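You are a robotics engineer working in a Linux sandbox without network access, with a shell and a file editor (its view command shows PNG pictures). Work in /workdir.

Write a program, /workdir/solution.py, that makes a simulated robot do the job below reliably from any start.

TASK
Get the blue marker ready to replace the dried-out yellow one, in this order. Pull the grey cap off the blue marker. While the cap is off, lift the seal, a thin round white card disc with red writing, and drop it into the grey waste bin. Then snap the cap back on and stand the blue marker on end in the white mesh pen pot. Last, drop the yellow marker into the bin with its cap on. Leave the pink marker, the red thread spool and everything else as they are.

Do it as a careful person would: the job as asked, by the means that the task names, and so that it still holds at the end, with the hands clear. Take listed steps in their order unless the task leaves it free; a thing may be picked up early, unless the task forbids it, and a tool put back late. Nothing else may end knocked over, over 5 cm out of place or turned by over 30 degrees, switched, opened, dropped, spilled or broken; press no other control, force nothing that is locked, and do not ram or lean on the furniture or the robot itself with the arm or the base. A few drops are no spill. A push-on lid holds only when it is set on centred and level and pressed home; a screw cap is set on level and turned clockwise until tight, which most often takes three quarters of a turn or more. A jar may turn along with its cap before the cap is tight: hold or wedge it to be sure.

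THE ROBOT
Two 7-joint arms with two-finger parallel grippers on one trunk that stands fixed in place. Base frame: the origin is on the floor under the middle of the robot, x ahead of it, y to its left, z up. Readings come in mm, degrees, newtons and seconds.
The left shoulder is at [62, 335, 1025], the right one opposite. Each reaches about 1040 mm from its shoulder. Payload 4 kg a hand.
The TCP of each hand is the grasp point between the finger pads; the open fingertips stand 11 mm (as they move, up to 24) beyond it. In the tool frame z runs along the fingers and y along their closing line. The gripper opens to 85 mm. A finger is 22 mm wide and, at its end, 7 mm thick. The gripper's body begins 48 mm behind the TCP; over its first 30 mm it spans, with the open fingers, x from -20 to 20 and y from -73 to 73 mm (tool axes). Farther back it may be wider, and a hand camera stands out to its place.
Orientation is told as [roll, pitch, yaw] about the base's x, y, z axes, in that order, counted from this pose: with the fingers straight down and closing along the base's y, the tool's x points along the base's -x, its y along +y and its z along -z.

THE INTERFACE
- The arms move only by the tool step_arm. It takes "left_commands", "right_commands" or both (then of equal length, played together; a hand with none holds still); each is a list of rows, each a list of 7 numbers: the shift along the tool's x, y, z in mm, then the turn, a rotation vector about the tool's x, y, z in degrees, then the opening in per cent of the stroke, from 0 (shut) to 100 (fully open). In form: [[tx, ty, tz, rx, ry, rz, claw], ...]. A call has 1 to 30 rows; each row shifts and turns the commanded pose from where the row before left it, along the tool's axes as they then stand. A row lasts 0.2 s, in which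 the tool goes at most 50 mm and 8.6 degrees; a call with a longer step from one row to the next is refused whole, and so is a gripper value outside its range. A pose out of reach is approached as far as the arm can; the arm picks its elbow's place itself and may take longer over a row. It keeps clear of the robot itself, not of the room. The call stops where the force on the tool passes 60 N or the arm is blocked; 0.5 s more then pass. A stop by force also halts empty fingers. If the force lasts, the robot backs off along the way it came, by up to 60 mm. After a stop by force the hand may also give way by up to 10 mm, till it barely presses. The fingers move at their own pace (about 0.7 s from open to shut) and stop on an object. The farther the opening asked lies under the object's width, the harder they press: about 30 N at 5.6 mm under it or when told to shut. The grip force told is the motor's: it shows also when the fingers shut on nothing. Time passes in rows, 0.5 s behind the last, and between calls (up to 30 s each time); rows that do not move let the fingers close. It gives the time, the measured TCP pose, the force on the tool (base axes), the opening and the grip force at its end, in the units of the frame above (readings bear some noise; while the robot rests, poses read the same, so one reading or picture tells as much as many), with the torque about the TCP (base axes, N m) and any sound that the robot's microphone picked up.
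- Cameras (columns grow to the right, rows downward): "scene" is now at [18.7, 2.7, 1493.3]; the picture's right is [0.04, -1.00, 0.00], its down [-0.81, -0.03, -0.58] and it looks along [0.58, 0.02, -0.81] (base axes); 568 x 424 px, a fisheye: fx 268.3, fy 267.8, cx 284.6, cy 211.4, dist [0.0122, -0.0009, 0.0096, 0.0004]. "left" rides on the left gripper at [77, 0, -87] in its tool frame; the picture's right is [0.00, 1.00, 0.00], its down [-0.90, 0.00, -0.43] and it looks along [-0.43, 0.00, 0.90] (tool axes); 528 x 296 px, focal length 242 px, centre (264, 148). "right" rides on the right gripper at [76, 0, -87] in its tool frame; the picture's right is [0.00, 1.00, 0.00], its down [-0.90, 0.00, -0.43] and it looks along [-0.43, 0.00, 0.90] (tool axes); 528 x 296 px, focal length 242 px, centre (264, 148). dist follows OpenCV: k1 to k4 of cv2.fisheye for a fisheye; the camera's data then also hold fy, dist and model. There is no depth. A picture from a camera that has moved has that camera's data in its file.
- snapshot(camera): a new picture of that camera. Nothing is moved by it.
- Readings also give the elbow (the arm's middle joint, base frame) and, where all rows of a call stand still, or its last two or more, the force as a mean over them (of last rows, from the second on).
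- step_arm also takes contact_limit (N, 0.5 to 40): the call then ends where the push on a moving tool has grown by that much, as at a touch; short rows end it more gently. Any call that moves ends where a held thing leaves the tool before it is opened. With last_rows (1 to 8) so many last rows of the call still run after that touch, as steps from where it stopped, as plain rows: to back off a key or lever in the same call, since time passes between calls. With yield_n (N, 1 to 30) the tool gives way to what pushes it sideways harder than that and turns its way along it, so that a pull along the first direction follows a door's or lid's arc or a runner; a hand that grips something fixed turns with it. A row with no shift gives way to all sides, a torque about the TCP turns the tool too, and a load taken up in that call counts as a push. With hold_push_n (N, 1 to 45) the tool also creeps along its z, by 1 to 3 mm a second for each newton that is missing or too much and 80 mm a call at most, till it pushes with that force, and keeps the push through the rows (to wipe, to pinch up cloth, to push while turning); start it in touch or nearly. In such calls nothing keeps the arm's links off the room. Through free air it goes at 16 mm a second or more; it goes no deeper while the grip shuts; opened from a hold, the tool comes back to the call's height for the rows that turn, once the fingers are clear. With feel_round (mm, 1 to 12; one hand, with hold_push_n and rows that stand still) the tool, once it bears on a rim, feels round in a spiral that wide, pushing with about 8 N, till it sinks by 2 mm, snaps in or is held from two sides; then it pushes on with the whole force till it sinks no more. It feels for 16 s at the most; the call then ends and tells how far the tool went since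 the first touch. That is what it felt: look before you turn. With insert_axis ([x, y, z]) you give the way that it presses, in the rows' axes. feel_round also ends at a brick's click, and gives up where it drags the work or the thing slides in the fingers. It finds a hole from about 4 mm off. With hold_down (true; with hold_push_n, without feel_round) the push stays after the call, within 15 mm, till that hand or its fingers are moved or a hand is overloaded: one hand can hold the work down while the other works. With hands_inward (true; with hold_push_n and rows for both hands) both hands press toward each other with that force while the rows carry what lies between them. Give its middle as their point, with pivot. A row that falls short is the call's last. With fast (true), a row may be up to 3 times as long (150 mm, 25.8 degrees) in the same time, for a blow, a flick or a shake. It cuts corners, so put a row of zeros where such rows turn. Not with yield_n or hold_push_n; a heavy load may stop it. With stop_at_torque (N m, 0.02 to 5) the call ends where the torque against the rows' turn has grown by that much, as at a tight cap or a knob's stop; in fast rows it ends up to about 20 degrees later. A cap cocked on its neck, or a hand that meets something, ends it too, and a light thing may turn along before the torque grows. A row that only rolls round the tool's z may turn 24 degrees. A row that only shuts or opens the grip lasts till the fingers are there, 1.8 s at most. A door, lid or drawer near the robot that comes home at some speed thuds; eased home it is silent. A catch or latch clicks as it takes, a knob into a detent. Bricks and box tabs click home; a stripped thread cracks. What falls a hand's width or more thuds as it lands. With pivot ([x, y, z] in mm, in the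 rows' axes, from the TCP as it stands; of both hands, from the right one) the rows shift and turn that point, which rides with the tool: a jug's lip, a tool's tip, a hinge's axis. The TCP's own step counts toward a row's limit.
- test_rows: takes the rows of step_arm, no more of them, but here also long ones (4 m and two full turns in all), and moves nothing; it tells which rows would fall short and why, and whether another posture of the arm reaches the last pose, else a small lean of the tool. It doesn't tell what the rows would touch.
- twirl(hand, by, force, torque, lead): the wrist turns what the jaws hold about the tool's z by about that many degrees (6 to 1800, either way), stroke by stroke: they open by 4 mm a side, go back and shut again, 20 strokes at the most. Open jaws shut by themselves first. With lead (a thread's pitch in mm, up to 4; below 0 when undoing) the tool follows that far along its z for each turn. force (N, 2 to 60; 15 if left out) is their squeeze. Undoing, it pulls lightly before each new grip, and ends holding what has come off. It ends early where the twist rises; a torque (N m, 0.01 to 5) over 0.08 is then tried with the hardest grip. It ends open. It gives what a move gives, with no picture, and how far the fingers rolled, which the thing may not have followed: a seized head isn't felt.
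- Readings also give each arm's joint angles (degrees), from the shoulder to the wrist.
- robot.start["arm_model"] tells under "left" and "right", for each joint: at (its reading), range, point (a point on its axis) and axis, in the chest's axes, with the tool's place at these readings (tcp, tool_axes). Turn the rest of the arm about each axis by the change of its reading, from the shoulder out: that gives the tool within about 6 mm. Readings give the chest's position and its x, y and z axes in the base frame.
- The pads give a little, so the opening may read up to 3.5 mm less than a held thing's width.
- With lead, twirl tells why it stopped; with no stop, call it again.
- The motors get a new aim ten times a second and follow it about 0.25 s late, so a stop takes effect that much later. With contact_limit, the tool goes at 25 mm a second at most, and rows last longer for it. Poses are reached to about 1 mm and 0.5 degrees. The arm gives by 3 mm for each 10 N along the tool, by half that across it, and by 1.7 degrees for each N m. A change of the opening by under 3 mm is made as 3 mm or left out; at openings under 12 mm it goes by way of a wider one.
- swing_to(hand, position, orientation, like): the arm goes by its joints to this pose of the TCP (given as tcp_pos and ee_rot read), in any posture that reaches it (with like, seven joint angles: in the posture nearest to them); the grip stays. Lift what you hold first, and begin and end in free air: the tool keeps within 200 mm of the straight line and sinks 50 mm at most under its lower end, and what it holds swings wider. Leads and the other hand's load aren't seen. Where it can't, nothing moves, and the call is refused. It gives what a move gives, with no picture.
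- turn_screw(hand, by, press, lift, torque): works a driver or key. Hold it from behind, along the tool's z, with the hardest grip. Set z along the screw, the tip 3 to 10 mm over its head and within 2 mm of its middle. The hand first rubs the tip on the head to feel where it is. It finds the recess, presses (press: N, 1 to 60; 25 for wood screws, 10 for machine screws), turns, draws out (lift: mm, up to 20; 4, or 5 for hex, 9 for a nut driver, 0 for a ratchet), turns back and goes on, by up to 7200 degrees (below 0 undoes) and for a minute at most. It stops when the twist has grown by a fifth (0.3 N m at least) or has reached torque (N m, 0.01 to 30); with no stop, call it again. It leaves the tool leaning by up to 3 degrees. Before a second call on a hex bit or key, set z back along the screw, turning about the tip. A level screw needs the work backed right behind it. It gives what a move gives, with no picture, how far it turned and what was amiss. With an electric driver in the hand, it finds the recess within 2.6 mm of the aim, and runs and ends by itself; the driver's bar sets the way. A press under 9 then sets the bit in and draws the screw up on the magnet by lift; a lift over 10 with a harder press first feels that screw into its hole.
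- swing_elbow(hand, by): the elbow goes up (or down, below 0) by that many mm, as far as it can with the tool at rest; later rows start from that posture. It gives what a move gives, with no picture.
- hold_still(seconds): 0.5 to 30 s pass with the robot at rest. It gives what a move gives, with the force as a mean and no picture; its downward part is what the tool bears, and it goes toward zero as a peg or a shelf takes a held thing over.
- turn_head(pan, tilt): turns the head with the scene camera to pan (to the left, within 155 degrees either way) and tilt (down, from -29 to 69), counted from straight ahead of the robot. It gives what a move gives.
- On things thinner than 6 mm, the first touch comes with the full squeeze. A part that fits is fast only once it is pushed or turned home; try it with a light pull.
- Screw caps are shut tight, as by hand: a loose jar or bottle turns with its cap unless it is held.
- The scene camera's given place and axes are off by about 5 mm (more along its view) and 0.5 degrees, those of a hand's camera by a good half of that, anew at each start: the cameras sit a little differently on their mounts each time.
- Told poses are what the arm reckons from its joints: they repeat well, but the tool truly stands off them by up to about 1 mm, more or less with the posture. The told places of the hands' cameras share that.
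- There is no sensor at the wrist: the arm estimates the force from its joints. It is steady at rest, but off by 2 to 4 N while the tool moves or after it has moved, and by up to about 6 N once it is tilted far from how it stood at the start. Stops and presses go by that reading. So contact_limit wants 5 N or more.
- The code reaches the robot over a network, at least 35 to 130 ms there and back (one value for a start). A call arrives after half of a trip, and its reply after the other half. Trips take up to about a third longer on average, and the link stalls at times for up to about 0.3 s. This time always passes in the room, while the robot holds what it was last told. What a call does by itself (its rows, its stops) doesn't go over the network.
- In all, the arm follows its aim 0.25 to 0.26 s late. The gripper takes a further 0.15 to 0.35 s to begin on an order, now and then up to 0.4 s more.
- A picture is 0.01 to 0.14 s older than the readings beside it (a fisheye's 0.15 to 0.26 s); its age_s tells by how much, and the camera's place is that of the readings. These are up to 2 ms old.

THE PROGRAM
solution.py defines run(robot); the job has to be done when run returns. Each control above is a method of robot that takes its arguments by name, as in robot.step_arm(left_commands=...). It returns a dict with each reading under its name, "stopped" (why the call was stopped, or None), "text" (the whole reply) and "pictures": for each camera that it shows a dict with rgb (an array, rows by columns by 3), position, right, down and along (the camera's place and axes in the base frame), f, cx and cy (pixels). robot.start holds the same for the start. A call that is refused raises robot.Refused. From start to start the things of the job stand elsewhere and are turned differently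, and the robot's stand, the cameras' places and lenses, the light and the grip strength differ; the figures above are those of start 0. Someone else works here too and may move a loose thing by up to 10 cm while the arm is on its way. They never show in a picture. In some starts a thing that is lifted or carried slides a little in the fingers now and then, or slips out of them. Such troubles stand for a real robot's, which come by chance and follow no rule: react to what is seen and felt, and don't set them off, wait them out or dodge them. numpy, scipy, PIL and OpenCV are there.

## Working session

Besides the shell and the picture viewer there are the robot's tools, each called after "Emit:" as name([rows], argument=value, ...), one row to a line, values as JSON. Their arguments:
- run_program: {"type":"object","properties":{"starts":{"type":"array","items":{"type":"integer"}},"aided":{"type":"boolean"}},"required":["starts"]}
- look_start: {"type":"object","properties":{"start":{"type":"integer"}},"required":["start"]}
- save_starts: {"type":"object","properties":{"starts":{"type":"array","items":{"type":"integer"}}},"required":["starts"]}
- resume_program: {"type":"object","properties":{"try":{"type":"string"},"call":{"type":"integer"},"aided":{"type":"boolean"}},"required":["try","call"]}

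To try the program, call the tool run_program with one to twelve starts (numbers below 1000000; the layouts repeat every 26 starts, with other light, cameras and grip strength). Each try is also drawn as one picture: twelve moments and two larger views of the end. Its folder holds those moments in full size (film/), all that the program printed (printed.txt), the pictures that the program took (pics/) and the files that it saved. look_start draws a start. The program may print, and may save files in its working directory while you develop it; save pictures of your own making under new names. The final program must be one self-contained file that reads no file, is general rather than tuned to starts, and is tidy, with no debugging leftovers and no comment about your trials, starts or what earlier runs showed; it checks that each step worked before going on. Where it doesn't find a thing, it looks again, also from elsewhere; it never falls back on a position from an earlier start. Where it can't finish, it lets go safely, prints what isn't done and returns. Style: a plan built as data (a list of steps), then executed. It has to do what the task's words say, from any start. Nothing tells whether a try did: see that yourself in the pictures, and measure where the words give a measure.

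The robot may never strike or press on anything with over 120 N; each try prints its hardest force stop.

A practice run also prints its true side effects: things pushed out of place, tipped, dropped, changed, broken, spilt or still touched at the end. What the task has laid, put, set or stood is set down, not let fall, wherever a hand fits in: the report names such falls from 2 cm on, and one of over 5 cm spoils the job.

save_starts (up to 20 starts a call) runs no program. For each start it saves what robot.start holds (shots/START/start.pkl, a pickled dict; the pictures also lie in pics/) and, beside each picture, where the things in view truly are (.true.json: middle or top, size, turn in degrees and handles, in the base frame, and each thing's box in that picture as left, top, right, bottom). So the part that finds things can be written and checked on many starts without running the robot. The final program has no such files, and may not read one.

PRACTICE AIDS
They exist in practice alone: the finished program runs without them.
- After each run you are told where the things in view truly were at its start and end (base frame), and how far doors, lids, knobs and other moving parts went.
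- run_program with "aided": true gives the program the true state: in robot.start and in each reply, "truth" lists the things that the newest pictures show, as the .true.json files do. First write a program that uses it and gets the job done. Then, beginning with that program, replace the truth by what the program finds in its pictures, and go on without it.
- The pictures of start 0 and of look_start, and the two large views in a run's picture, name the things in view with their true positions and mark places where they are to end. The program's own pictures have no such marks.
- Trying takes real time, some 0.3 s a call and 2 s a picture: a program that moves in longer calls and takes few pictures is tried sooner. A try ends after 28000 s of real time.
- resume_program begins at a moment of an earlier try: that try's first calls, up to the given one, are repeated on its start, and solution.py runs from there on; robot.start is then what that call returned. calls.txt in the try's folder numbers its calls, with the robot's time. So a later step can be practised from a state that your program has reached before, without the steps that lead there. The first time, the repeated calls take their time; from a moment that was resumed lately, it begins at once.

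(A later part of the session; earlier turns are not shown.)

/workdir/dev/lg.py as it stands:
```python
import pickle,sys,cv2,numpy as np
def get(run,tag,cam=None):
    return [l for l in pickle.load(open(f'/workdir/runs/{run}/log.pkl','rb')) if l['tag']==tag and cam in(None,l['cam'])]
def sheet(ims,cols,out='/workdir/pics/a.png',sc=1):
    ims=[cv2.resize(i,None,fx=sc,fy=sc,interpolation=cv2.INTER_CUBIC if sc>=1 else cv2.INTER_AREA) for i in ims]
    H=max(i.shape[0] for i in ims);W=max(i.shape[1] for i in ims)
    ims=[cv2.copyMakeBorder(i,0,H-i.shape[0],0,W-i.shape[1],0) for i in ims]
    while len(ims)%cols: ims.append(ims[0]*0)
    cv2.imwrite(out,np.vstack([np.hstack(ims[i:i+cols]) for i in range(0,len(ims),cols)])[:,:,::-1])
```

```bash
cd /workdir && ls runs | tail -15; ls runs/012_*12 2>/dev/null | head; cat dev/t1.py; cat runs/$(ls runs | grep ^012 | head -1)/log.txt | cut -c1-170 | head -150
```

```text
011_start25
011_start3
011_start9
012_start12
012_start13
012_start14
012_start15
012_start16
012_start17
012_start18
012_start19
012_start2
012_start21
012_start22
012_start23
calls.txt
film
film.png
log.pkl
log.txt
pics
printed.txt
solution.py
exec(open('/workdir/dev/p_head.py').read()+open('/workdir/dev/p_vision.py').read()+open('/workdir/dev/p_motion.py').read()+open('/workdir/dev/p_job.py').read())
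from lg import sheet,get
import time,glob,pickle
np.set_printoptions(precision=1,suppress=True,linewidth=190)
def L(run): return pickle.load(open(f'/workdir/runs/{run}/log.pkl','rb'))
def N(run,n): return [l for l in L(run) if l['n']==n][0]
def VV(l): return View(l['pic'],l['mount'])
def truth(l,name,near=None):
    c=[np.array(x.get('centre',x.get('top')),float) for x in l['truth'] if x['name']==name]
    if not c: return None
    return c[0] if near is None else min(c,key=lambda p:np.linalg.norm(p-near))
def RUNS(*pre): return [d.split('/')[-2] for p in pre for d in sorted(glob.glob(f'/workdir/runs/{p}_*/log.pkl'))]
1 r open<survey 1.2 [ 345.3 -149.3 1221. ] F [0.1, -0.2, 0.1] w 85.2 q [ 29   5  -3  69   0 106 148]
2 r swing_home<survey 3.7 [ 479.9 -401.  1169.8] F [0.8, 0.8, 1.5] w 85.2 q [-10  16   0  65   0  99 160]
3 l open<survey 4.5 [ 346.7  145.1 1220.4] F [-0.3, -0.2, 0.2] w 85.2 q [ 29   6  -4  69   0 106 147]
4 l swing_home<survey 6.4 [ 480.4  300.4 1219.7] F [0.0, -1.8, 1.2] w 85.2 q [  3  17  -1  54   0 109 156]
5 snap left survey marker[600, -102, 768]/-90.0/90 round gree[600, 40, 803]/-90.0/0 pen pot[588, -411, 764]/-15.0/None marker[580, 138, 768]/-90.0/90 waste bin[529, 345, 
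6 snap right survey
8 snap scene overview<survey
10 snap scene overview<make_room<uncap
12 l travel<take<uncap 12.8 [597.5 -42.7 898.4] F [-0.2, 0.8, 1.8] w 85.2 q [ 18  46  -3  75 -40  53  93]
13 snap left watch<take<uncap thread spo[600, 40, 781]/-90.0/0 marker cap[600, -159, 768]/-90.0/90
   = watch  [ 600.2 -101.4  768. ] -90.1
14 l take<uncap 14.1 [599.9 -71.9 820.2] F [0.6, -0.8, 1.9] w 85.2 q [ 20  54  -4  75 -43  45  97]
15 snap left watch<take<uncap
   = watch  [ 599.8 -101.3  768. ] -90.0
16 l take<uncap 15.8 [599.5 -71.8 803.8] F [0.4, -1.2, 3.5] w 38.4 q [ 20  56  -5  75 -43  43  98]
17 l take<uncap 17.1 [599.7 -72.4 785. ] F [-0.5, 0.1, 3.5] w 38.4 q [ 19  58  -6  75 -43  42 100]
18 l shut<take<uncap 18.5 [599.6 -72.5 785.6] F [-0.6, 0.1, 4.4] w 15.6 q [ 19  58  -6  75 -43  42 100]
20 r travel<take<uncap 21.3 [ 599.7 -163.3  821.2] F [0.9, -0.6, 1.1] w 85.2 q [ -4  50  -4  86 -41  53 119]
21 snap right watch<take<uncap
   = watch  [598.9 -99.4 768. ] -89.8
22 r take<uncap 22.9 [ 598.9 -162.1  803.5] F [1.2, -0.1, 3.2] w 37.6 q [ -4  51  -5  86 -41  52 120]
23 r take<uncap 24.2 [ 599.5 -162.5  785.5] F [0.6, 0.4, 3.0] w 37.6 q [ -4  53  -6  86 -42  50 121]
24 r shut<take<uncap 25.6 [ 599.4 -162.6  786.3] F [1.7, -0.2, 3.6] w 15.1 q [ -5  53  -6  86 -42  50 121]
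25 snap right watch<cap_gap<uncap
   = watch  [599.2 -99.6 768. ] -89.8
   = cap_gap [22.2 -0.2  0.3] 
26 r uncap 27.6 [ 598.1 -180.4  786.2] F [-0.1, 1.4, 3.3] w 15.1 q [ -6  53  -6  86 -41  51 123] heard: pop
27 r uncap 28.9 [ 598.9 -211.5  786.2] F [-0.7, 3.7, 3.1] w 15.1 q [-10  54  -5  86 -40  53 124]
28 snap right watch<uncap marker cap[599, -208, 768]/-69.0/90
   = watch  [ 599.5 -100.2  768. ] -90.1
29 l open<let_go<uncap 30.4 [599.5 -72.2 785.8] F [0.6, -0.7, 1.7] w 37.6 q [ 19  58  -6  75 -43  42 100]
30 l let_go<uncap 31.3 [599.  -72.2 835.6] F [-0.9, -1.1, 0.4] w 37.6 q [ 20  53  -5  75 -41  46  95]
31 l open<let_go<uncap 32.7 [598.8 -71.4 835.5] F [-0.2, 0.3, 1.7] w 85.2 q [ 20  53  -5  75 -41  46  95]
33 l travel<pinch_seal<bin_seal 35.2 [590.   35.8 890.7] F [-0.4, -0.4, 2.3] w 85.2 q [68 45 45 89 -8 38 39]
34 snap left sight<pinch_seal<bin_seal marker cap[580, 81, 768]/-90.0/90
   = sight True [599.9  39.4 803. ]
36 l pinch_seal<bin_seal 40.8 [538.6  39.4 818. ] F [-0.3, 1.6, 2.7] w 27.1 q [  68   64   13  123  123   67 -102]
37 snap left pinch_seal<bin_seal
38 l pinch_seal<bin_seal 42.4 [563.4  39.2 818.2] F [-2.1, 1.2, 2.3] w 27.1 q [  65   63   14  121  125   66 -100]
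39 l shut<pinch_seal<bin_seal 43.9 [563.3  39.5 818.3] F [-2.1, 1.2, 2.1] w 0.4 q [  65   63   14  121  125   66 -100]
40 l pinch_seal<bin_seal 45.3 [563.   39.8 878.5] F [-1.3, 0.1, -1.7] w 0.4 q [ 66  54  15 124 125  62 -94]
42 l travel<hover_over_bin<drop_into_bin 50.6 [ 529.   345.5 1128.9] F [-0.3, -0.5, 1.4] w 0.4 q [-11  15 -12  76   3  80  88]
43 snap left sight<hover_over_bin<drop_into_bin round gree[536, 347, 1089]/-89.0/81
   = sight True [ 529.1  341.9 1030. ]
44 l drop_into_bin<bin_seal 51.8 [ 529.3  342.8 1049.3] F [0.0, -1.6, 1.1] w 0.4 q [-11  16 -12  88   4  66  87]
45 l open<drop_into_bin<bin_seal 53.5 [ 528.9  342.1 1049.5] F [-1.2, -1.0, 1.4] w 85.2 q [-11  16 -12  88   4  66  87] heard: thud
46 l drop_into_bin<bin_seal 54.5 [ 529.8  343.4 1129. ] F [-1.5, -0.7, -0.1] w 85.2 q [-10  15 -12  76   3  80  88]
47 snap left drop_into_bin<bin_seal round gree[512, 342, 764]/-88.0/0
49 snap scene overview<make_room<recap
51 l travel<take<recap 59.2 [599.3 -41.8 899.9] F [0.4, -1.3, 1.7] w 85.2 q [  3  51 -34  74  -9  46  74]
52 snap left watch<take<recap
   = watch  [ 599.5 -101.6  768. ] -90.1
53 l take<recap 60.4 [599.5 -72.  821.4] F [-1.1, -0.8, 0.5] w 85.2 q [  6  59 -33  74  -8  38  75]
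54 snap left watch<take<recap
   = watch  [ 599.5 -102.   768. ] -89.8
55 l take<recap 62.1 [598.7 -72.9 803.9] F [-0.2, 1.0, 2.1] w 37.9 q [  6  60 -33  75  -7  36  75]
56 l take<recap 63.5 [598.2 -72.8 785.4] F [-1.5, -0.7, 2.4] w 37.9 q [  6  62 -33  75  -7  34  76]
57 l shut<take<recap 64.8 [599.4 -72.6 785.9] F [1.3, -1.3, 1.8] w 15.6 q [  6  62 -33  75  -7  34  76]
58 snap right watch<cap_gap<line_up_cap
   = watch  [ 599.5 -100.4  768. ] -90.3
   = cap_gap [70.5 -0.6 -0.1] 
59 r line_up_cap<press_cap_on<recap 66.2 [ 599.3 -193.6  786.2] F [-0.3, -4.4, 4.0] w 15.1 q [ -7  53  -5  86 -41  52 124]
60 snap right watch<cap_gap<line_up_cap marker cap[599, -190, 768]/111.0/90
   = watch  [599.4 -99.9 768. ] -89.9
   = cap_gap [52.6 -0.6  0.2] 
61 r line_up_cap<press_cap_on<recap 67.1 [ 600.  -192.3  786.3] F [-1.4, -3.3, 1.5] w 15.1 q [ -7  53  -5  86 -41  52 123]
62 snap right watch<cap_gap<line_up_cap marker cap[600, -189, 768]/90.0/90
   = watch  [ 599.3 -100.   768. ] -89.8
   = cap_gap [51.2 -0.1  0.3] 
63 snap right watch<cap_gap<line_up_cap
   = watch  [599.3 -99.8 768. ] -89.9
   = cap_gap [51.3 -0.1  0.2] 
64 r line_up_cap<press_cap_on<recap 68.4 [ 600.  -177.8  786.4] F [-0.3, -2.9, 1.8] w 15.1 q [ -6  53  -5  86 -41  51 122]
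65 snap right watch<cap_gap<line_up_cap marker cap[600, -175, 768]/103.0/90
   = watch  [599.4 -99.  768. ] -90.2
   = cap_gap [37.7 -0.  -0.5] 
66 r press_cap_on<recap 70.6 [ 600.5 -164.4  786.4] F [0.5, -3.1, 2.2] w 15.1 q [ -4  53  -5  86 -41  50 121]
67 r press_cap_on<recap 71.7 [ 600.7 -161.4  786.3] F [-0.8, -6.3, 4.1] w 15.1 q [ -4  53  -5  86 -41  50 121]
68 r press_cap_on<recap 72.9 [ 601.2 -158.5  786.2] F [-0.2, -10.6, 4.3] w 15.1 q [ -4  53  -5  86 -41  50 120]
69 r press_cap_on<recap 74.0 [ 601.8 -155.2  786.5] F [-0.6, -13.7, 4.6] w 15.1 q [ -3  53  -6  86 -41  49 120] heard: snap
70 r press_cap_on<recap 75.7 [ 599.8 -162.3  786.1] F [1.3, 1.3, 3.0] w 15.1 q [ -5  53  -6  86 -41  50 121]
71 snap right watch<cap_gap<press_cap_on marker[599, -102, 768]/-149.0/90
   = watch  [599.1 -99.3 768. ] -89.7
   = cap_gap [22.2 -0.1 -0. ] 
72 r press_cap_on<recap 77.0 [ 599.2 -164.7  786.1] F [0.7, 5.8, 3.1] w 15.1 q [ -5  54  -6  86 -41  50 122]
73 snap right watch<cap_gap<press_cap_on marker[599, -104, 768]/-175.0/90 marker cap[599, -161, 768]/-90.0/90
   = watch  [ 598.3 -101.5  768. ] -89.7
   = cap_gap [22.2 -0.  -0.2] 
74 r press_cap_on<recap 78.0 [ 599.6 -163.1  786.3] F [0.3, 0.5, 3.2] w 15.1 q [ -5  53  -6  86 -41  50 121]
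   = press_cap_on True 
75 l open<let_go<recap 79.1 [598.7 -72.1 785.8] F [0.6, 0.3, 0.7] w 37.6 q [  6  62 -33  75  -7  35  76]
76 l let_go<recap 80.1 [598.6 -72.2 835.2] F [0.0, -0.3, 0.3] w 37.6 q [  6  58 -33  74  -7  39  73]
77 l open<let_go<recap 81.4 [598.6 -72.3 835.5] F [-0.1, -0.7, 0.6] w 84.8 q [  6  58 -33  74  -7  39  73]
79 l travel<go_home<recap 85.2 [ 480.4  301.5 1219.6] F [-0.2, -1.4, -0.5] w 84.8 q [-20  22 -43  53  15 110 144]
80 l swing_home<go_home<recap 87.7 [ 479.7  299.7 1220. ] F [-1.5, 0.1, 0.8] w 84.8 q [  3  17  -2  54   1 109 155]
82 r travel<stand_in_pot 90.3 [ 514.3 -400.4 1018.1] F [1.1, 0.0, 0.8] w 15.1 q [  7  20  14  88   5  70 106]
83 snap right sight<stand_in_pot marker[508, -371, 962]/101.0/45 marker cap[516, -410, 1003]/102.0/45
   = sight True [ 584.8 -407.   764. ]
84 snap right stand_in_pot
85 r stand_in_pot 92.3 [ 582.1 -390.7 1011.3] F [0.3, -2.2, -1.0] w 15.1 q [37 37 26 89 42 68 66]
86 r stand_in_pot 95.4 [ 581.7 -390.7  946.2] F [0.2, -0.8, 1.2] w 15.1 q [37 42 25 93 43 62 59]
87 snap right stand_in_pot marker[585, -408, 885]/101.0/1 marker cap[585, -409, 943]/102.0/1
88 r stand_in_pot 97.8 [ 581.6 -390.6  904.9] F [1.4, -1.9, 1.3] w 15.1 q [37 47 25 94 44 58 55]
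89 r stand_in_pot 100.3 [ 581.2 -390.7  890. ] F [0.1, -0.8, 2.6] w 15.1 q [36 48 25 95 44 56 53] stopped in row 10 (right hand): the force on the tool changed by as much
90 r open<stand_in_pot 101.5 [ 581.2 -390.8  889.9] F [0.1, -1.0, 1.6] w 38.4 q [36 48 25 95 44 56 53]
91 r stand_in_pot 103.0 [ 570.  -334.7  931.2] F [0.5, -1.8, -1.1] w 38.4 q [41 45 23 91 41 66 55]
92 snap right stand_in_pot marker[585, -407, 829]/101.0/0 marker cap[585, -407, 886]/102.0/0
93 r open<stand_in_pot 105.0 [ 569.9 -335.1  931.1] F [0.6, -2.0, -1.2] w 85.2 q [41 45 23 91 41 66 55]
95 r travel<go_home<stand_in_pot 107.7 [ 479.3 -399.8 1170.5] F [0.5, -1.5, 1.2] w 85.2 q [-26  17 -25  65   8  99 153]
96 r swing_home<go_home<stand_in_pot 109.6 [ 480.4 -399.6 1169.9] F [-0.7, 0.4, -0.3] w 85.2 q [-11  16  -2  65   0  99 159]
97 snap left bin_yellow
   = carry_grip Grip(along=-39.0, turn=0, dip=90) 
100 l travel<take<bin_yellow 114.2 [585.5 112.  896.7] F [-2.4, 0.4, -0.4] w 84.8 q [23 42  2 72 -2 66 69]
101 snap left watch<take<bin_yellow
   = watch  [581.1 138.1 768. ] -89.9
102 l take<bin_yellow 115.4 [580.  138.9 819.4] F [-1.1, -1.7, -0.5] w 84.8 q [22 46  3 81 -3 54 72]
103 snap left watch<take<bin_yellow
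   = watch  [579.5 137.4 768. ] -90.0
104 l take<bin_yellow 117.1 [577.6 138.  802.5] F [-0.2, 0.2, 0.9] w 38.4 q [22 47  3 82 -3 51 72]
105 l take<bin_yellow 118.6 [577.3 138.3 784.5] F [0.0, 1.5, 0.4] w 38.4 q [22 49  3 83 -3 49 72]
106 l shut<take<bin_yellow 119.9 [578.2 138.4 784.2] F [-0.5, -0.2, -0.6] w 15.6 q [22 49  3 82 -3 49 72]
108 l travel<hover_over_bin<drop_into_bin 124.2 [ 529.2  342.3 1129.6] F [-1.2, -0.2, -0.2] w 15.6 q [ 7 14 12 76 -4 81 94]
109 snap left sight<hover_over_bin<drop_into_bin marker[532, 342, 1113]/-179.0/90 marker cap[533, 284, 1113]/-179.0/90
   = sight True [ 529.4  343.3 1030. ]
110 l drop_into_bin<bin_yellow 125.4 [ 528.9  343.4 1050.2] F [-1.2, -0.9, 0.3] w 15.6 q [ 7 15 11 89 -4 67 94]
111 l open<drop_into_bin<bin_yellow 127.0 [ 529.   343.6 1049.5] F [-1.3, -0.9, 0.0] w 85.2 q [ 7 15 11 89 -4 66 94] heard: thud
112 l drop_into_bin<bin_yellow 127.9 [ 528.8  343.5 1130.3] F [-1.4, 0.0, -0.3] w 85.2 q [ 6 14 11 76 -3 81 94]
113 snap left drop_into_bin<bin_yellow round gree[516, 342, 764]/-88.0/0 marker[560, 344, 772]/94.0/90 marker cap[561, 286, 772]/92.0/90
115 l travel<go_home<bin_yellow 130.5 [ 481.   300.1 1219.3] F [-0.4, -0.1, -1.1] w 85.2 q [  5  18   1  53   0 110 156]
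116 l swing_home<go_home<bin_yellow 131.3 [ 479.6  299.6 1219.5] F [0.9, -0.6, -0.9] w 85.2 q [  5  17   1  54   0 109 156]
## The job is done.
```

View /workdir/start0/pics/000_scene.png

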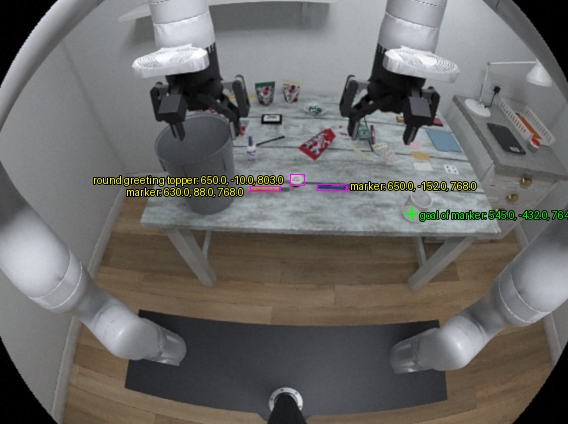

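Emit:
run_program(starts=[100,101,102,103,104,105,106,107,108,109,110,111], aided=true)

```text
start 100: the program ran to its end; ended at 128 s after 114 calls; force stops 0; side effects: none; picture: runs/013_start100/film.png
truly, at the start (base frame, mm): marker middle [650.0, -152.0, 768.0], turned -90.0 degrees; round greeting topper middle [650.0, -10.0, 803.0], turned -90.0 degrees; pen pot top [539.0, -407.0, 764.0], turned 145.0 degrees; marker middle [630.0, 88.0, 768.0], turned -90.0 degrees; waste bin middle [575.0, 297.0, 895.0], turned -90.0 degrees
truly, at the end (base frame, mm): marker middle [538.0, -409.0, 829.0], turned 102.0 degrees; round greeting topper middle [545.0, 299.0, 764.0], turned -94.0 degrees; bin top [575.0, 297.0, 764.0], turned -90.0 degrees; pen pot top [539.0, -407.0, 764.0], turned 145.0 degrees; marker middle [583.0, 291.0, 772.0], turned -90.0 degrees; marker cap middle [538.0, -409.0, 886.0], turned 102.0 degrees; waste bin middle [575.0, 297.0, 895.0], turned -90.0 degrees; pen pot middle [539.0, -407.0, 809.0], turned 145.0 degrees
truly, parts that move: gift box lip turns from 0 (shut) to 36 (open) degrees: -0 at the start, -0 to -0 on the way, -0 at the end; tapered flap turns from 90 (shut) to -2 (open) degrees: -2 at the start, -2 to -2 on the way, -2 at the end; gift box side turns from 0 (shut) to 10 (open) degrees: 0 at the start, 0 to 0 on the way, 0 at the end; square flap turns from 90 (shut) to 6 (open) degrees: 6 at the start, 6 to 6 on the way, 6 at the end; rhinestone pack end turns from -30 (shut) to 30 (open) degrees: 16.5 at the start, 16.5 to 16.5 on the way, 16.5 at the end; gift box lip turns from 0 (shut) to 36 (open) degrees: -0 at the start, -0 to -0 on the way, -0 at the end; gift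 box lip turns from 0 (shut) to 36 (open) degrees: -0 at the start, -0 to -0 on the way, -0 at the end; card blank front turns from 0 (shut) to 150 (open) degrees: 30 at the start, 30 to 30 on the way, 30 at the end
The job is done.

start 101: the program ran to its end; ended at 157 s after 138 calls; force stops 0; side effects: none; picture: runs/013_start101/film.png
truly, at the start (base frame, mm): marker middle [600.0, -152.0, 768.0], turned -90.0 degrees; round greeting topper middle [600.0, -10.0, 803.0], turned -90.0 degrees; pen pot top [621.0, -393.0, 764.0], turned -179.0 degrees; marker middle [580.0, 88.0, 768.0], turned -90.0 degrees; waste bin middle [567.0, 333.0, 895.0], turned 92.0 degrees
truly, at the end (base frame, mm): marker middle [619.0, -395.0, 829.0], turned 104.0 degrees; round greeting topper middle [537.0, 332.0, 764.0], turned -111.0 degrees; bin top [567.0, 333.0, 764.0], turned 92.0 degrees; marker middle [592.0, 336.0, 772.0], turned -56.0 degrees; marker cap middle [619.0, -395.0, 886.0], turned 103.0 degrees; waste bin middle [567.0, 333.0, 895.0], turned 92.0 degrees; pen pot middle [621.0, -393.0, 809.0], turned -179.0 degrees
truly, parts that move: gift box lip turns from 0 (shut) to 36 (open) degrees: -0 at the start, -0 to -0 on the way, -0 at the end; tapered flap turns from 90 (shut) to -2 (open) degrees: -2 at the start, -2 to -2 on the way, -2 at the end; gift box side turns from 0 (shut) to 10 (open) degrees: 0 at the start, 0 to 0 on the way, 0 at the end; square flap turns from 90 (shut) to 6 (open) degrees: 6 at the start, 6 to 6 on the way, 6 at the end; rhinestone pack end turns from -30 (shut) to 30 (open) degrees: 16.5 at the start, 16.5 to 16.5 on the way, 16.5 at the end; gift box lip turns from 0 (shut) to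 36 (open) degrees: -0 at the start, -0 to -0 on the way, -0 at the end; gift box lip turns from 0 (shut) to 36 (open) degrees: -0 at the start, -0 to -0 on the way, -0 at the end
The job is done.

start 102: the program ran to its end; ended at 170 s after 136 calls; force stops 0; side effects: none; picture: runs/013_start102/film.png
truly, at the start (base frame, mm): marker middle [600.0, -102.0, 768.0], turned -90.0 degrees; round greeting topper middle [600.0, 40.0, 803.0], turned -90.0 degrees; pen pot top [553.0, -303.0, 764.0], turned -103.0 degrees; marker middle [580.0, 138.0, 768.0], turned -90.0 degrees
truly, at the end (base frame, mm): marker middle [553.0, -300.0, 829.0], turned 113.0 degrees; round greeting topper middle [504.0, 455.0, 764.0], turned -74.0 degrees; bin top [528.0, 464.0, 764.0], turned 79.0 degrees; pen pot top [553.0, -303.0, 764.0], turned -103.0 degrees; marker middle [572.0, 488.0, 772.0], turned 26.0 degrees; marker cap middle [553.0, -300.0, 886.0], turned 114.0 degrees; waste bin middle [528.0, 464.0, 895.0], turned 79.0 degrees; pen pot middle [553.0, -303.0, 809.0], turned -103.0 degrees
truly, parts that move: gift box lip turns from 0 (shut) to 36 (open) degrees: -0 at the start, -0 to -0 on the way, -0 at the end; tapered flap turns from 90 (shut) to -2 (open) degrees: -2 at the start, -2 to -2 on the way, -2 at the end; gift box side turns from 0 (shut) to 10 (open) degrees: 0 at the start, 0 to 0 on the way, 0 at the end; square flap turns from 90 (shut) to 6 (open) degrees: 6 at the start, 6 to 6 on the way, 6 at the end; rhinestone pack end turns from -30 (shut) to 30 (open) degrees: 16.5 at the start, 16.5 to 16.5 on the way, 16.5 at the end; gift box lip turns from 0 (shut) to 36 (open) degrees: -0 at the start, -0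 to -0 on the way, -0 at the end; gift box lip turns from 0 (shut) to 36 (open) degrees: -0 at the start, -0 to -0 on the way, -0 at the end; card blank front turns from 0 (shut) to 150 (open) degrees: 30 at the start, 30 to 30 on the way, 30 at the end
The job is done.

start 103: the program ran to its end; ended at 159 s after 140 calls; force stops 0; side effects: none; picture: runs/013_start103/film.png
truly, at the start (base frame, mm): marker middle [650.0, -152.0, 768.0], turned -90.0 degrees; round greeting topper middle [650.0, -10.0, 803.0], turned -90.0 degrees; pen pot top [675.0, -340.0, 764.0], turned 73.0 degrees; marker middle [630.0, 88.0, 768.0], turned -90.0 degrees
truly, at the end (base frame, mm): marker middle [675.0, -340.0, 829.0], turned 110.0 degrees; round greeting topper middle [591.0, 303.0, 764.0], turned -92.0 degrees; bin top [626.0, 303.0, 764.0], turned 0.0 degrees; marker middle [632.0, 300.0, 772.0], turned -68.0 degrees; marker cap middle [675.0, -340.0, 886.0], turned 110.0 degrees; waste bin middle [626.0, 303.0, 895.0], turned 0.0 degrees; pen pot middle [675.0, -340.0, 809.0], turned 73.0 degrees
truly, parts that move: gift box lip turns from 0 (shut) to 36 (open) degrees: -0 at the start, -0 to -0 on the way, -0 at the end; tapered flap turns from 90 (shut) to -2 (open) degrees: -2 at the start, -2 to -2 on the way, -2 at the end; gift box side turns from 0 (shut) to 10 (open) degrees: 0 at the start, 0 to 0 on the way, 0 at the end; square flap turns from 90 (shut) to 6 (open) degrees: 6 at the start, 6 to 6 on the way, 6 at the end; rhinestone pack end turns from -30 (shut) to 30 (open) degrees: 16.5 at the start, 16.5 to 16.5 on the way, 16.5 at the end; gift box lip turns from 0 (shut) to 36 (open) degrees: -0 at the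 start, -0 to -0 on the way, -0 at the end; gift box lip turns from 0 (shut) to 36 (open) degrees: -0 at the start, -0 to -0 on the way, -0 at the end
The job is done.

start 104: the program ran to its end; ended at 91 s after 98 calls; force stops 0; side effects: none; picture: runs/013_start104/film.png
truly, at the start (base frame, mm): marker middle [650.0, -152.0, 768.0], turned -90.0 degrees; round greeting topper middle [650.0, -10.0, 803.0], turned -90.0 degrees; pen pot top [545.0, -432.0, 764.0], turned -119.0 degrees; marker middle [630.0, 88.0, 768.0], turned -90.0 degrees
truly, at the end (base frame, mm): marker middle [650.0, -152.0, 768.0], turned -90.0 degrees; round greeting topper middle [574.0, 149.0, 760.0], turned -66.0 degrees; pen pot top [545.0, -432.0, 764.0], turned -119.0 degrees; marker middle [630.0, 88.0, 768.0], turned -90.0 degrees; waste bin middle [610.0, 300.0, 895.0], turned -90.0 degrees; pen pot middle [545.0, -432.0, 809.0], turned -119.0 degrees
truly, parts that move: gift box lip turns from 0 (shut) to 36 (open) degrees: -0 at the start, -0 to -0 on the way, -0 at the end; tapered flap turns from 90 (shut) to -2 (open) degrees: -2 at the start, -2 to -2 on the way, -2 at the end; gift box side turns from 0 (shut) to 10 (open) degrees: 0 at the start, 0 to 0 on the way, 0 at the end; square flap turns from 90 (shut) to 6 (open) degrees: 6 at the start, 6 to 6 on the way, 6 at the end; rhinestone pack end turns from -30 (shut) to 30 (open) degrees: 16.5 at the start, 16.5 to 16.5 on the way, 16.5 at the end; gift box lip turns from 0 (shut) to 36 (open) degrees: -0 at the start, -0 to -0 on the way, -0 at the end; gift box lip turns from 0 (shut) to 36 (open) degrees: -0 at the start, -0 to -0 on the way, -0 at the end
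Could not drop the seal into the bin: stopped in row 17 (left hand): the held thing left the tool; the commanded pose is now the measured one.
Could not drop the seal into the bin: the left hand finds no clear way.
Could not drop the seal into the bin: the left hand finds no clear way.
Could not drop the seal into the bin: the left hand finds no clear way.
Not done: drop the seal into the bin; snap the cap back on; stand the blue marker in the pen pot; drop the yellow marker into the bin.

start 105: the program ran to its end; ended at 148 s after 119 calls; force stops 0; side effects: none; picture: runs/013_start105/film.png
truly, at the start (base frame, mm): marker middle [550.0, -152.0, 768.0], turned -90.0 degrees; round greeting topper middle [550.0, -10.0, 803.0], turned -90.0 degrees; pen pot top [421.0, -492.0, 764.0], turned 15.0 degrees; marker middle [530.0, 88.0, 768.0], turned -90.0 degrees
truly, at the end (base frame, mm): marker middle [421.0, -486.0, 829.0], turned 86.0 degrees; round greeting topper middle [482.0, 363.0, 764.0], turned -87.0 degrees; bin top [489.0, 364.0, 764.0], turned 178.0 degrees; marker middle [539.0, 367.0, 772.0], turned -177.0 degrees; marker cap middle [421.0, -486.0, 886.0], turned 86.0 degrees; waste bin middle [489.0, 364.0, 895.0], turned 178.0 degrees; pen pot middle [421.0, -492.0, 809.0], turned 15.0 degrees
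truly, parts that move: gift box lip turns from 0 (shut) to 36 (open) degrees: -0 at the start, -0 to -0 on the way, -0 at the end; tapered flap turns from 90 (shut) to -2 (open) degrees: -2 at the start, -2 to -2 on the way, -2 at the end; gift box side turns from 0 (shut) to 10 (open) degrees: 0 at the start, 0 to 0 on the way, 0 at the end; square flap turns from 90 (shut) to 6 (open) degrees: 6 at the start, 6 to 6 on the way, 6 at the end; rhinestone pack end turns from -30 (shut) to 30 (open) degrees: 16.5 at the start, 16.5 to 16.5 on the way, 16.5 at the end; gift box lip turns from 0 (shut) to 36 (open) degrees: -0 at the start, -0 to -0 on the way, -0 at the end; gift box lip turns from 0 (shut) to 36 (open) degrees: -0 at the start, -0 to -0 on the way, -0 at the end; card blank front turns from 0 (shut) to 150 (open) degrees: 30 at the start, 30 to 30 on the way, 30 at the end
The job is done.

start 106: the program ran to its end; ended at 156 s after 133 calls; force stops 0; side effects: none; picture: runs/013_start106/film.png
truly, at the start (base frame, mm): marker middle [550.0, -102.0, 768.0], turned -90.0 degrees; round greeting topper middle [550.0, 40.0, 803.0], turned -90.0 degrees; pen pot top [620.0, -282.0, 764.0], turned 6.0 degrees; marker middle [530.0, 138.0, 768.0], turned -90.0 degrees
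truly, at the end (base frame, mm): marker middle [620.0, -285.0, 829.0], turned 115.0 degrees; round greeting topper middle [507.0, 444.0, 764.0], turned -78.0 degrees; bin top [519.0, 449.0, 764.0], turned -174.0 degrees; pen pot top [620.0, -282.0, 764.0], turned 6.0 degrees; marker middle [532.0, 463.0, 772.0], turned 17.0 degrees; marker cap middle [620.0, -285.0, 886.0], turned 115.0 degrees; waste bin middle [519.0, 449.0, 895.0], turned -174.0 degrees; pen pot middle [620.0, -282.0, 809.0], turned 6.0 degrees
truly, parts that move: gift box lip turns from 0 (shut) to 36 (open) degrees: -0 at the start, -0 to -0 on the way, -0 at the end; tapered flap turns from 90 (shut) to -2 (open) degrees: -2 at the start, -2 to -2 on the way, -2 at the end; gift box side turns from 0 (shut) to 10 (open) degrees: 0 at the start, 0 to 0 on the way, 0 at the end; square flap turns from 90 (shut) to 6 (open) degrees: 6 at the start, 6 to 6 on the way, 6 at the end; gift box lip turns from 0 (shut) to 36 (open) degrees: -0 at the start, -0 to -0 on the way, -0 at the end; rhinestone pack end turns from -30 (shut) to 30 (open) degrees: 16.5 at the start, 16.5 to 16.5 on the way, 16.5 at the end; gift box lip turns from 0 (shut) to 36 (open) degrees: -0 at the start, -0 to -0 on the way, -0 at the end; card blank front turns from 0 (shut) to 150 (open) degrees: 30 at the start, 30 to 30 on the way, 30 at the end
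The job is done.

start 107: the program ran to its end; ended at 173 s after 141 calls; force stops 0; side effects: none; picture: runs/013_start107/film.png
truly, at the start (base frame, mm): marker middle [600.0, -152.0, 768.0], turned -90.0 degrees; round greeting topper middle [600.0, -10.0, 803.0], turned -90.0 degrees; pen pot top [683.0, -312.0, 764.0], turned 104.0 degrees; marker middle [580.0, 88.0, 768.0], turned -90.0 degrees; waste bin middle [525.0, 383.0, 895.0], turned 86.0 degrees
truly, at the end (base frame, mm): marker middle [679.0, -308.0, 829.0], turned 112.0 degrees; round greeting topper middle [512.0, 380.0, 764.0], turned -85.0 degrees; bin top [525.0, 383.0, 764.0], turned 86.0 degrees; pen pot top [683.0, -312.0, 764.0], turned 104.0 degrees; marker middle [549.0, 385.0, 772.0], turned 5.0 degrees; waste bin middle [525.0, 383.0, 895.0], turned 86.0 degrees; marker cap middle [679.0, -308.0, 886.0], turned 112.0 degrees; pen pot middle [683.0, -312.0, 809.0], turned 104.0 degrees
truly, parts that move: gift box lip turns from 0 (shut) to 36 (open) degrees: -0 at the start, -0 to -0 on the way, -0 at the end; tapered flap turns from 90 (shut) to -2 (open) degrees: -2 at the start, -2 to -2 on the way, -2 at the end; gift box side turns from 0 (shut) to 10 (open) degrees: 0 at the start, 0 to 0 on the way, 0 at the end; square flap turns from 90 (shut) to 6 (open) degrees: 6 at the start, 6 to 6 on the way, 6 at the end; rhinestone pack end turns from -30 (shut) to 30 (open) degrees: 16.5 at the start, 16.5 to 16.5 on the way, 16.5 at the end; gift box lip turns from 0 (shut) to 36 (open) degrees: -0 at the start, -0 to -0 on the way, -0 at the end; card blank front turns from 0 (shut) to 150 (open) degrees: 30 at the start, 30 to 30 on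 the way, 30 at the end; gift box lip turns from 0 (shut) to 36 (open) degrees: -0 at the start, -0 to -0 on the way, -0 at the end
The job is done.

start 108: the program ran to its end; ended at 139 s after 118 calls; force stops 0; side effects: none; picture: runs/013_start108/film.png
truly, at the start (base frame, mm): marker middle [650.0, -202.0, 768.0], turned -90.0 degrees; round greeting topper middle [650.0, -60.0, 803.0], turned -90.0 degrees; pen pot top [505.0, -462.0, 764.0], turned -9.0 degrees; marker middle [630.0, 38.0, 768.0], turned -90.0 degrees; waste bin middle [567.0, 264.0, 895.0], turned 92.0 degrees
truly, at the end (base frame, mm): marker middle [505.0, -466.0, 829.0], turned 94.0 degrees; round greeting topper middle [528.0, 268.0, 764.0], turned -97.0 degrees; bin top [567.0, 264.0, 764.0], turned 92.0 degrees; pen pot top [505.0, -462.0, 764.0], turned -9.0 degrees; marker middle [560.0, 258.0, 772.0], turned -47.0 degrees; marker cap middle [505.0, -466.0, 886.0], turned 94.0 degrees; waste bin middle [567.0, 264.0, 895.0], turned 92.0 degrees; pen pot middle [505.0, -462.0, 809.0], turned -9.0 degrees
truly, parts that move: gift box lip turns from 0 (shut) to 36 (open) degrees: -0 at the start, -0 to -0 on the way, -0 at the end; tapered flap turns from 90 (shut) to -2 (open) degrees: -2 at the start, -2 to -2 on the way, -2 at the end; gift box side turns from 0 (shut) to 10 (open) degrees: 0 at the start, 0 to 0 on the way, 0 at the end; square flap turns from 90 (shut) to 6 (open) degrees: 6 at the start, 6 to 6 on the way, 6 at the end; rhinestone pack end turns from -30 (shut) to 30 (open) degrees: 16.5 at the start, 16.5 to 16.5 on the way, 16.5 at the end; gift box lip turns from 0 (shut) to 36 (open) degrees: -0 at the start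, -0 to -0 on the way, -0 at the end; gift box lip turns from 0 (shut) to 36 (open) degrees: -0 at the start, -0 to -0 on the way, -0 at the end; card blank front turns from 0 (shut) to 150 (open) degrees: 30 at the start, 30 to 30 on the way, 30 at the end
The job is done.

start 109: the program ran to its end; ended at 142 s after 118 calls; force stops 0; side effects: none; picture: runs/013_start109/film.png
truly, at the start (base frame, mm): marker middle [550.0, -152.0, 768.0], turned -90.0 degrees; round greeting topper middle [550.0, -10.0, 803.0], turned -90.0 degrees; pen pot top [466.0, -568.0, 764.0], turned -17.0 degrees; marker middle [530.0, 88.0, 768.0], turned -90.0 degrees
truly, at the end (base frame, mm): marker middle [468.0, -566.0, 829.0], turned 80.0 degrees; round greeting topper middle [451.0, 378.0, 764.0], turned -83.0 degrees; bin top [485.0, 383.0, 764.0], turned -107.0 degrees; pen pot top [466.0, -568.0, 764.0], turned -17.0 degrees; marker middle [502.0, 385.0, 772.0], turned 6.0 degrees; marker cap middle [468.0, -566.0, 886.0], turned 80.0 degrees; waste bin middle [485.0, 383.0, 895.0], turned -107.0 degrees; pen pot middle [466.0, -568.0, 809.0], turned -17.0 degrees; marker cap middle [508.0, 328.0, 772.0], turned 6.0 degrees
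truly, parts that move: gift box lip turns from 0 (shut) to 36 (open) degrees: -0 at the start, -0 to -0 on the way, -0 at the end; tapered flap turns from 90 (shut) to -2 (open) degrees: -2 at the start, -2 to -2 on the way, -2 at the end; gift box side turns from 0 (shut) to 10 (open) degrees: 0 at the start, 0 to 0 on the way, 0 at the end; square flap turns from 90 (shut) to 6 (open) degrees: 6 at the start, 6 to 6 on the way, 6 at the end; rhinestone pack end turns from -30 (shut) to 30 (open) degrees: 16.5 at the start, 16.5 to 16.5 on the way, 16.5 at the end; gift box lip turns from 0 (shut) to 36 (open) degrees: -0 at the start, -0 to -0 on the way, -0 at the end; card blank front turns from 0 (shut) to 150 (open) degrees: 30 at the start, 30 to 30 on the way, 30 at the end
The job is done.

start 110: the program ran to its end; ended at 145 s after 121 calls; force stops 0; side effects: none; picture: runs/013_start110/film.png
truly, at the start (base frame, mm): marker middle [650.0, -202.0, 768.0], turned -90.0 degrees; round greeting topper middle [650.0, -60.0, 803.0], turned -90.0 degrees; pen pot top [588.0, -550.0, 764.0], turned -170.0 degrees; marker middle [630.0, 38.0, 768.0], turned -90.0 degrees
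truly, at the end (base frame, mm): marker middle [588.0, -555.0, 829.0], turned 88.0 degrees; round greeting topper middle [588.0, 282.0, 764.0], turned -73.0 degrees; bin top [602.0, 283.0, 764.0], turned 172.0 degrees; pen pot top [588.0, -550.0, 764.0], turned -170.0 degrees; marker middle [645.0, 274.0, 772.0], turned 165.0 degrees; marker cap middle [588.0, -555.0, 886.0], turned 88.0 degrees; waste bin middle [602.0, 283.0, 895.0], turned 172.0 degrees; pen pot middle [588.0, -550.0, 809.0], turned -170.0 degrees
truly, parts that move: gift box lip turns from 0 (shut) to 36 (open) degrees: -0 at the start, -0 to -0 on the way, -0 at the end; tapered flap turns from 90 (shut) to -2 (open) degrees: -2 at the start, -2 to -2 on the way, -2 at the end; gift box side turns from 0 (shut) to 10 (open) degrees: 0 at the start, 0 to 0 on the way, 0 at the end; square flap turns from 90 (shut) to 6 (open) degrees: 6 at the start, 6 to 6 on the way, 6 at the end; rhinestone pack end turns from -30 (shut) to 30 (open) degrees: 16.5 at the start, 16.5 to 16.5 on the way, 16.5 at the end; gift box lip turns from 0 (shut) to 36 (open) degrees: -0 at the start, -0 to -0 on the way, -0 at the end; gift box lip turns from 0 (shut) to 36 (open) degrees: -0 at the start, -0 to -0 on the way, -0 at the end; card blank front turns from 0 (shut) to 150 (open) degrees: 30 at the start, 30 to 30 on the way, 30 at the end
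The job is done.

start 111: the program ran to its end; ended at 130 s after 118 calls; force stops 0; side effects: none; picture: runs/013_start111/film.png
truly, at the start (base frame, mm): marker middle [650.0, -202.0, 768.0], turned -90.0 degrees; round greeting topper middle [650.0, -60.0, 803.0], turned -90.0 degrees; pen pot top [721.0, -440.0, 764.0], turned 158.0 degrees; marker middle [630.0, 38.0, 768.0], turned -90.0 degrees
truly, at the end (base frame, mm): marker middle [721.0, -442.0, 829.0], turned 101.0 degrees; round greeting topper middle [579.0, 328.0, 764.0], turned -90.0 degrees; bin top [620.0, 330.0, 764.0], turned 174.0 degrees; pen pot top [721.0, -440.0, 764.0], turned 158.0 degrees; marker middle [650.0, 337.0, 772.0], turned -179.0 degrees; waste bin middle [620.0, 330.0, 895.0], turned 174.0 degrees; marker cap middle [721.0, -442.0, 886.0], turned 101.0 degrees; pen pot middle [721.0, -440.0, 809.0], turned 158.0 degrees
truly, parts that move: gift box lip turns from 0 (shut) to 36 (open) degrees: -0 at the start, -0 to -0 on the way, -0 at the end; tapered flap turns from 90 (shut) to -2 (open) degrees: -2 at the start, -2 to -2 on the way, -2 at the end; gift box side turns from 0 (shut) to 10 (open) degrees: 0 at the start, 0 to 0 on the way, 0 at the end; square flap turns from 90 (shut) to 6 (open) degrees: 6 at the start, 6 to 6 on the way, 6 at the end; rhinestone pack end turns from -30 (shut) to 30 (open) degrees: 16.5 at the start, 16.5 to 16.5 on the way, 16.5 at the end; gift box lip turns from 0 (shut) to 36 (open) degrees: -0 at the start, -0 to -0 on the way, -0 at the end; gift box lip turns from 0 (shut) to 36 (open) degrees: -0 at the start, -0 to -0 on the way, -0 at the end; card blank front turns from 0 (shut)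 to 150 (open) degrees: 30 at the start, 30 to 30 on the way, 30 at the end
The job is done.
```

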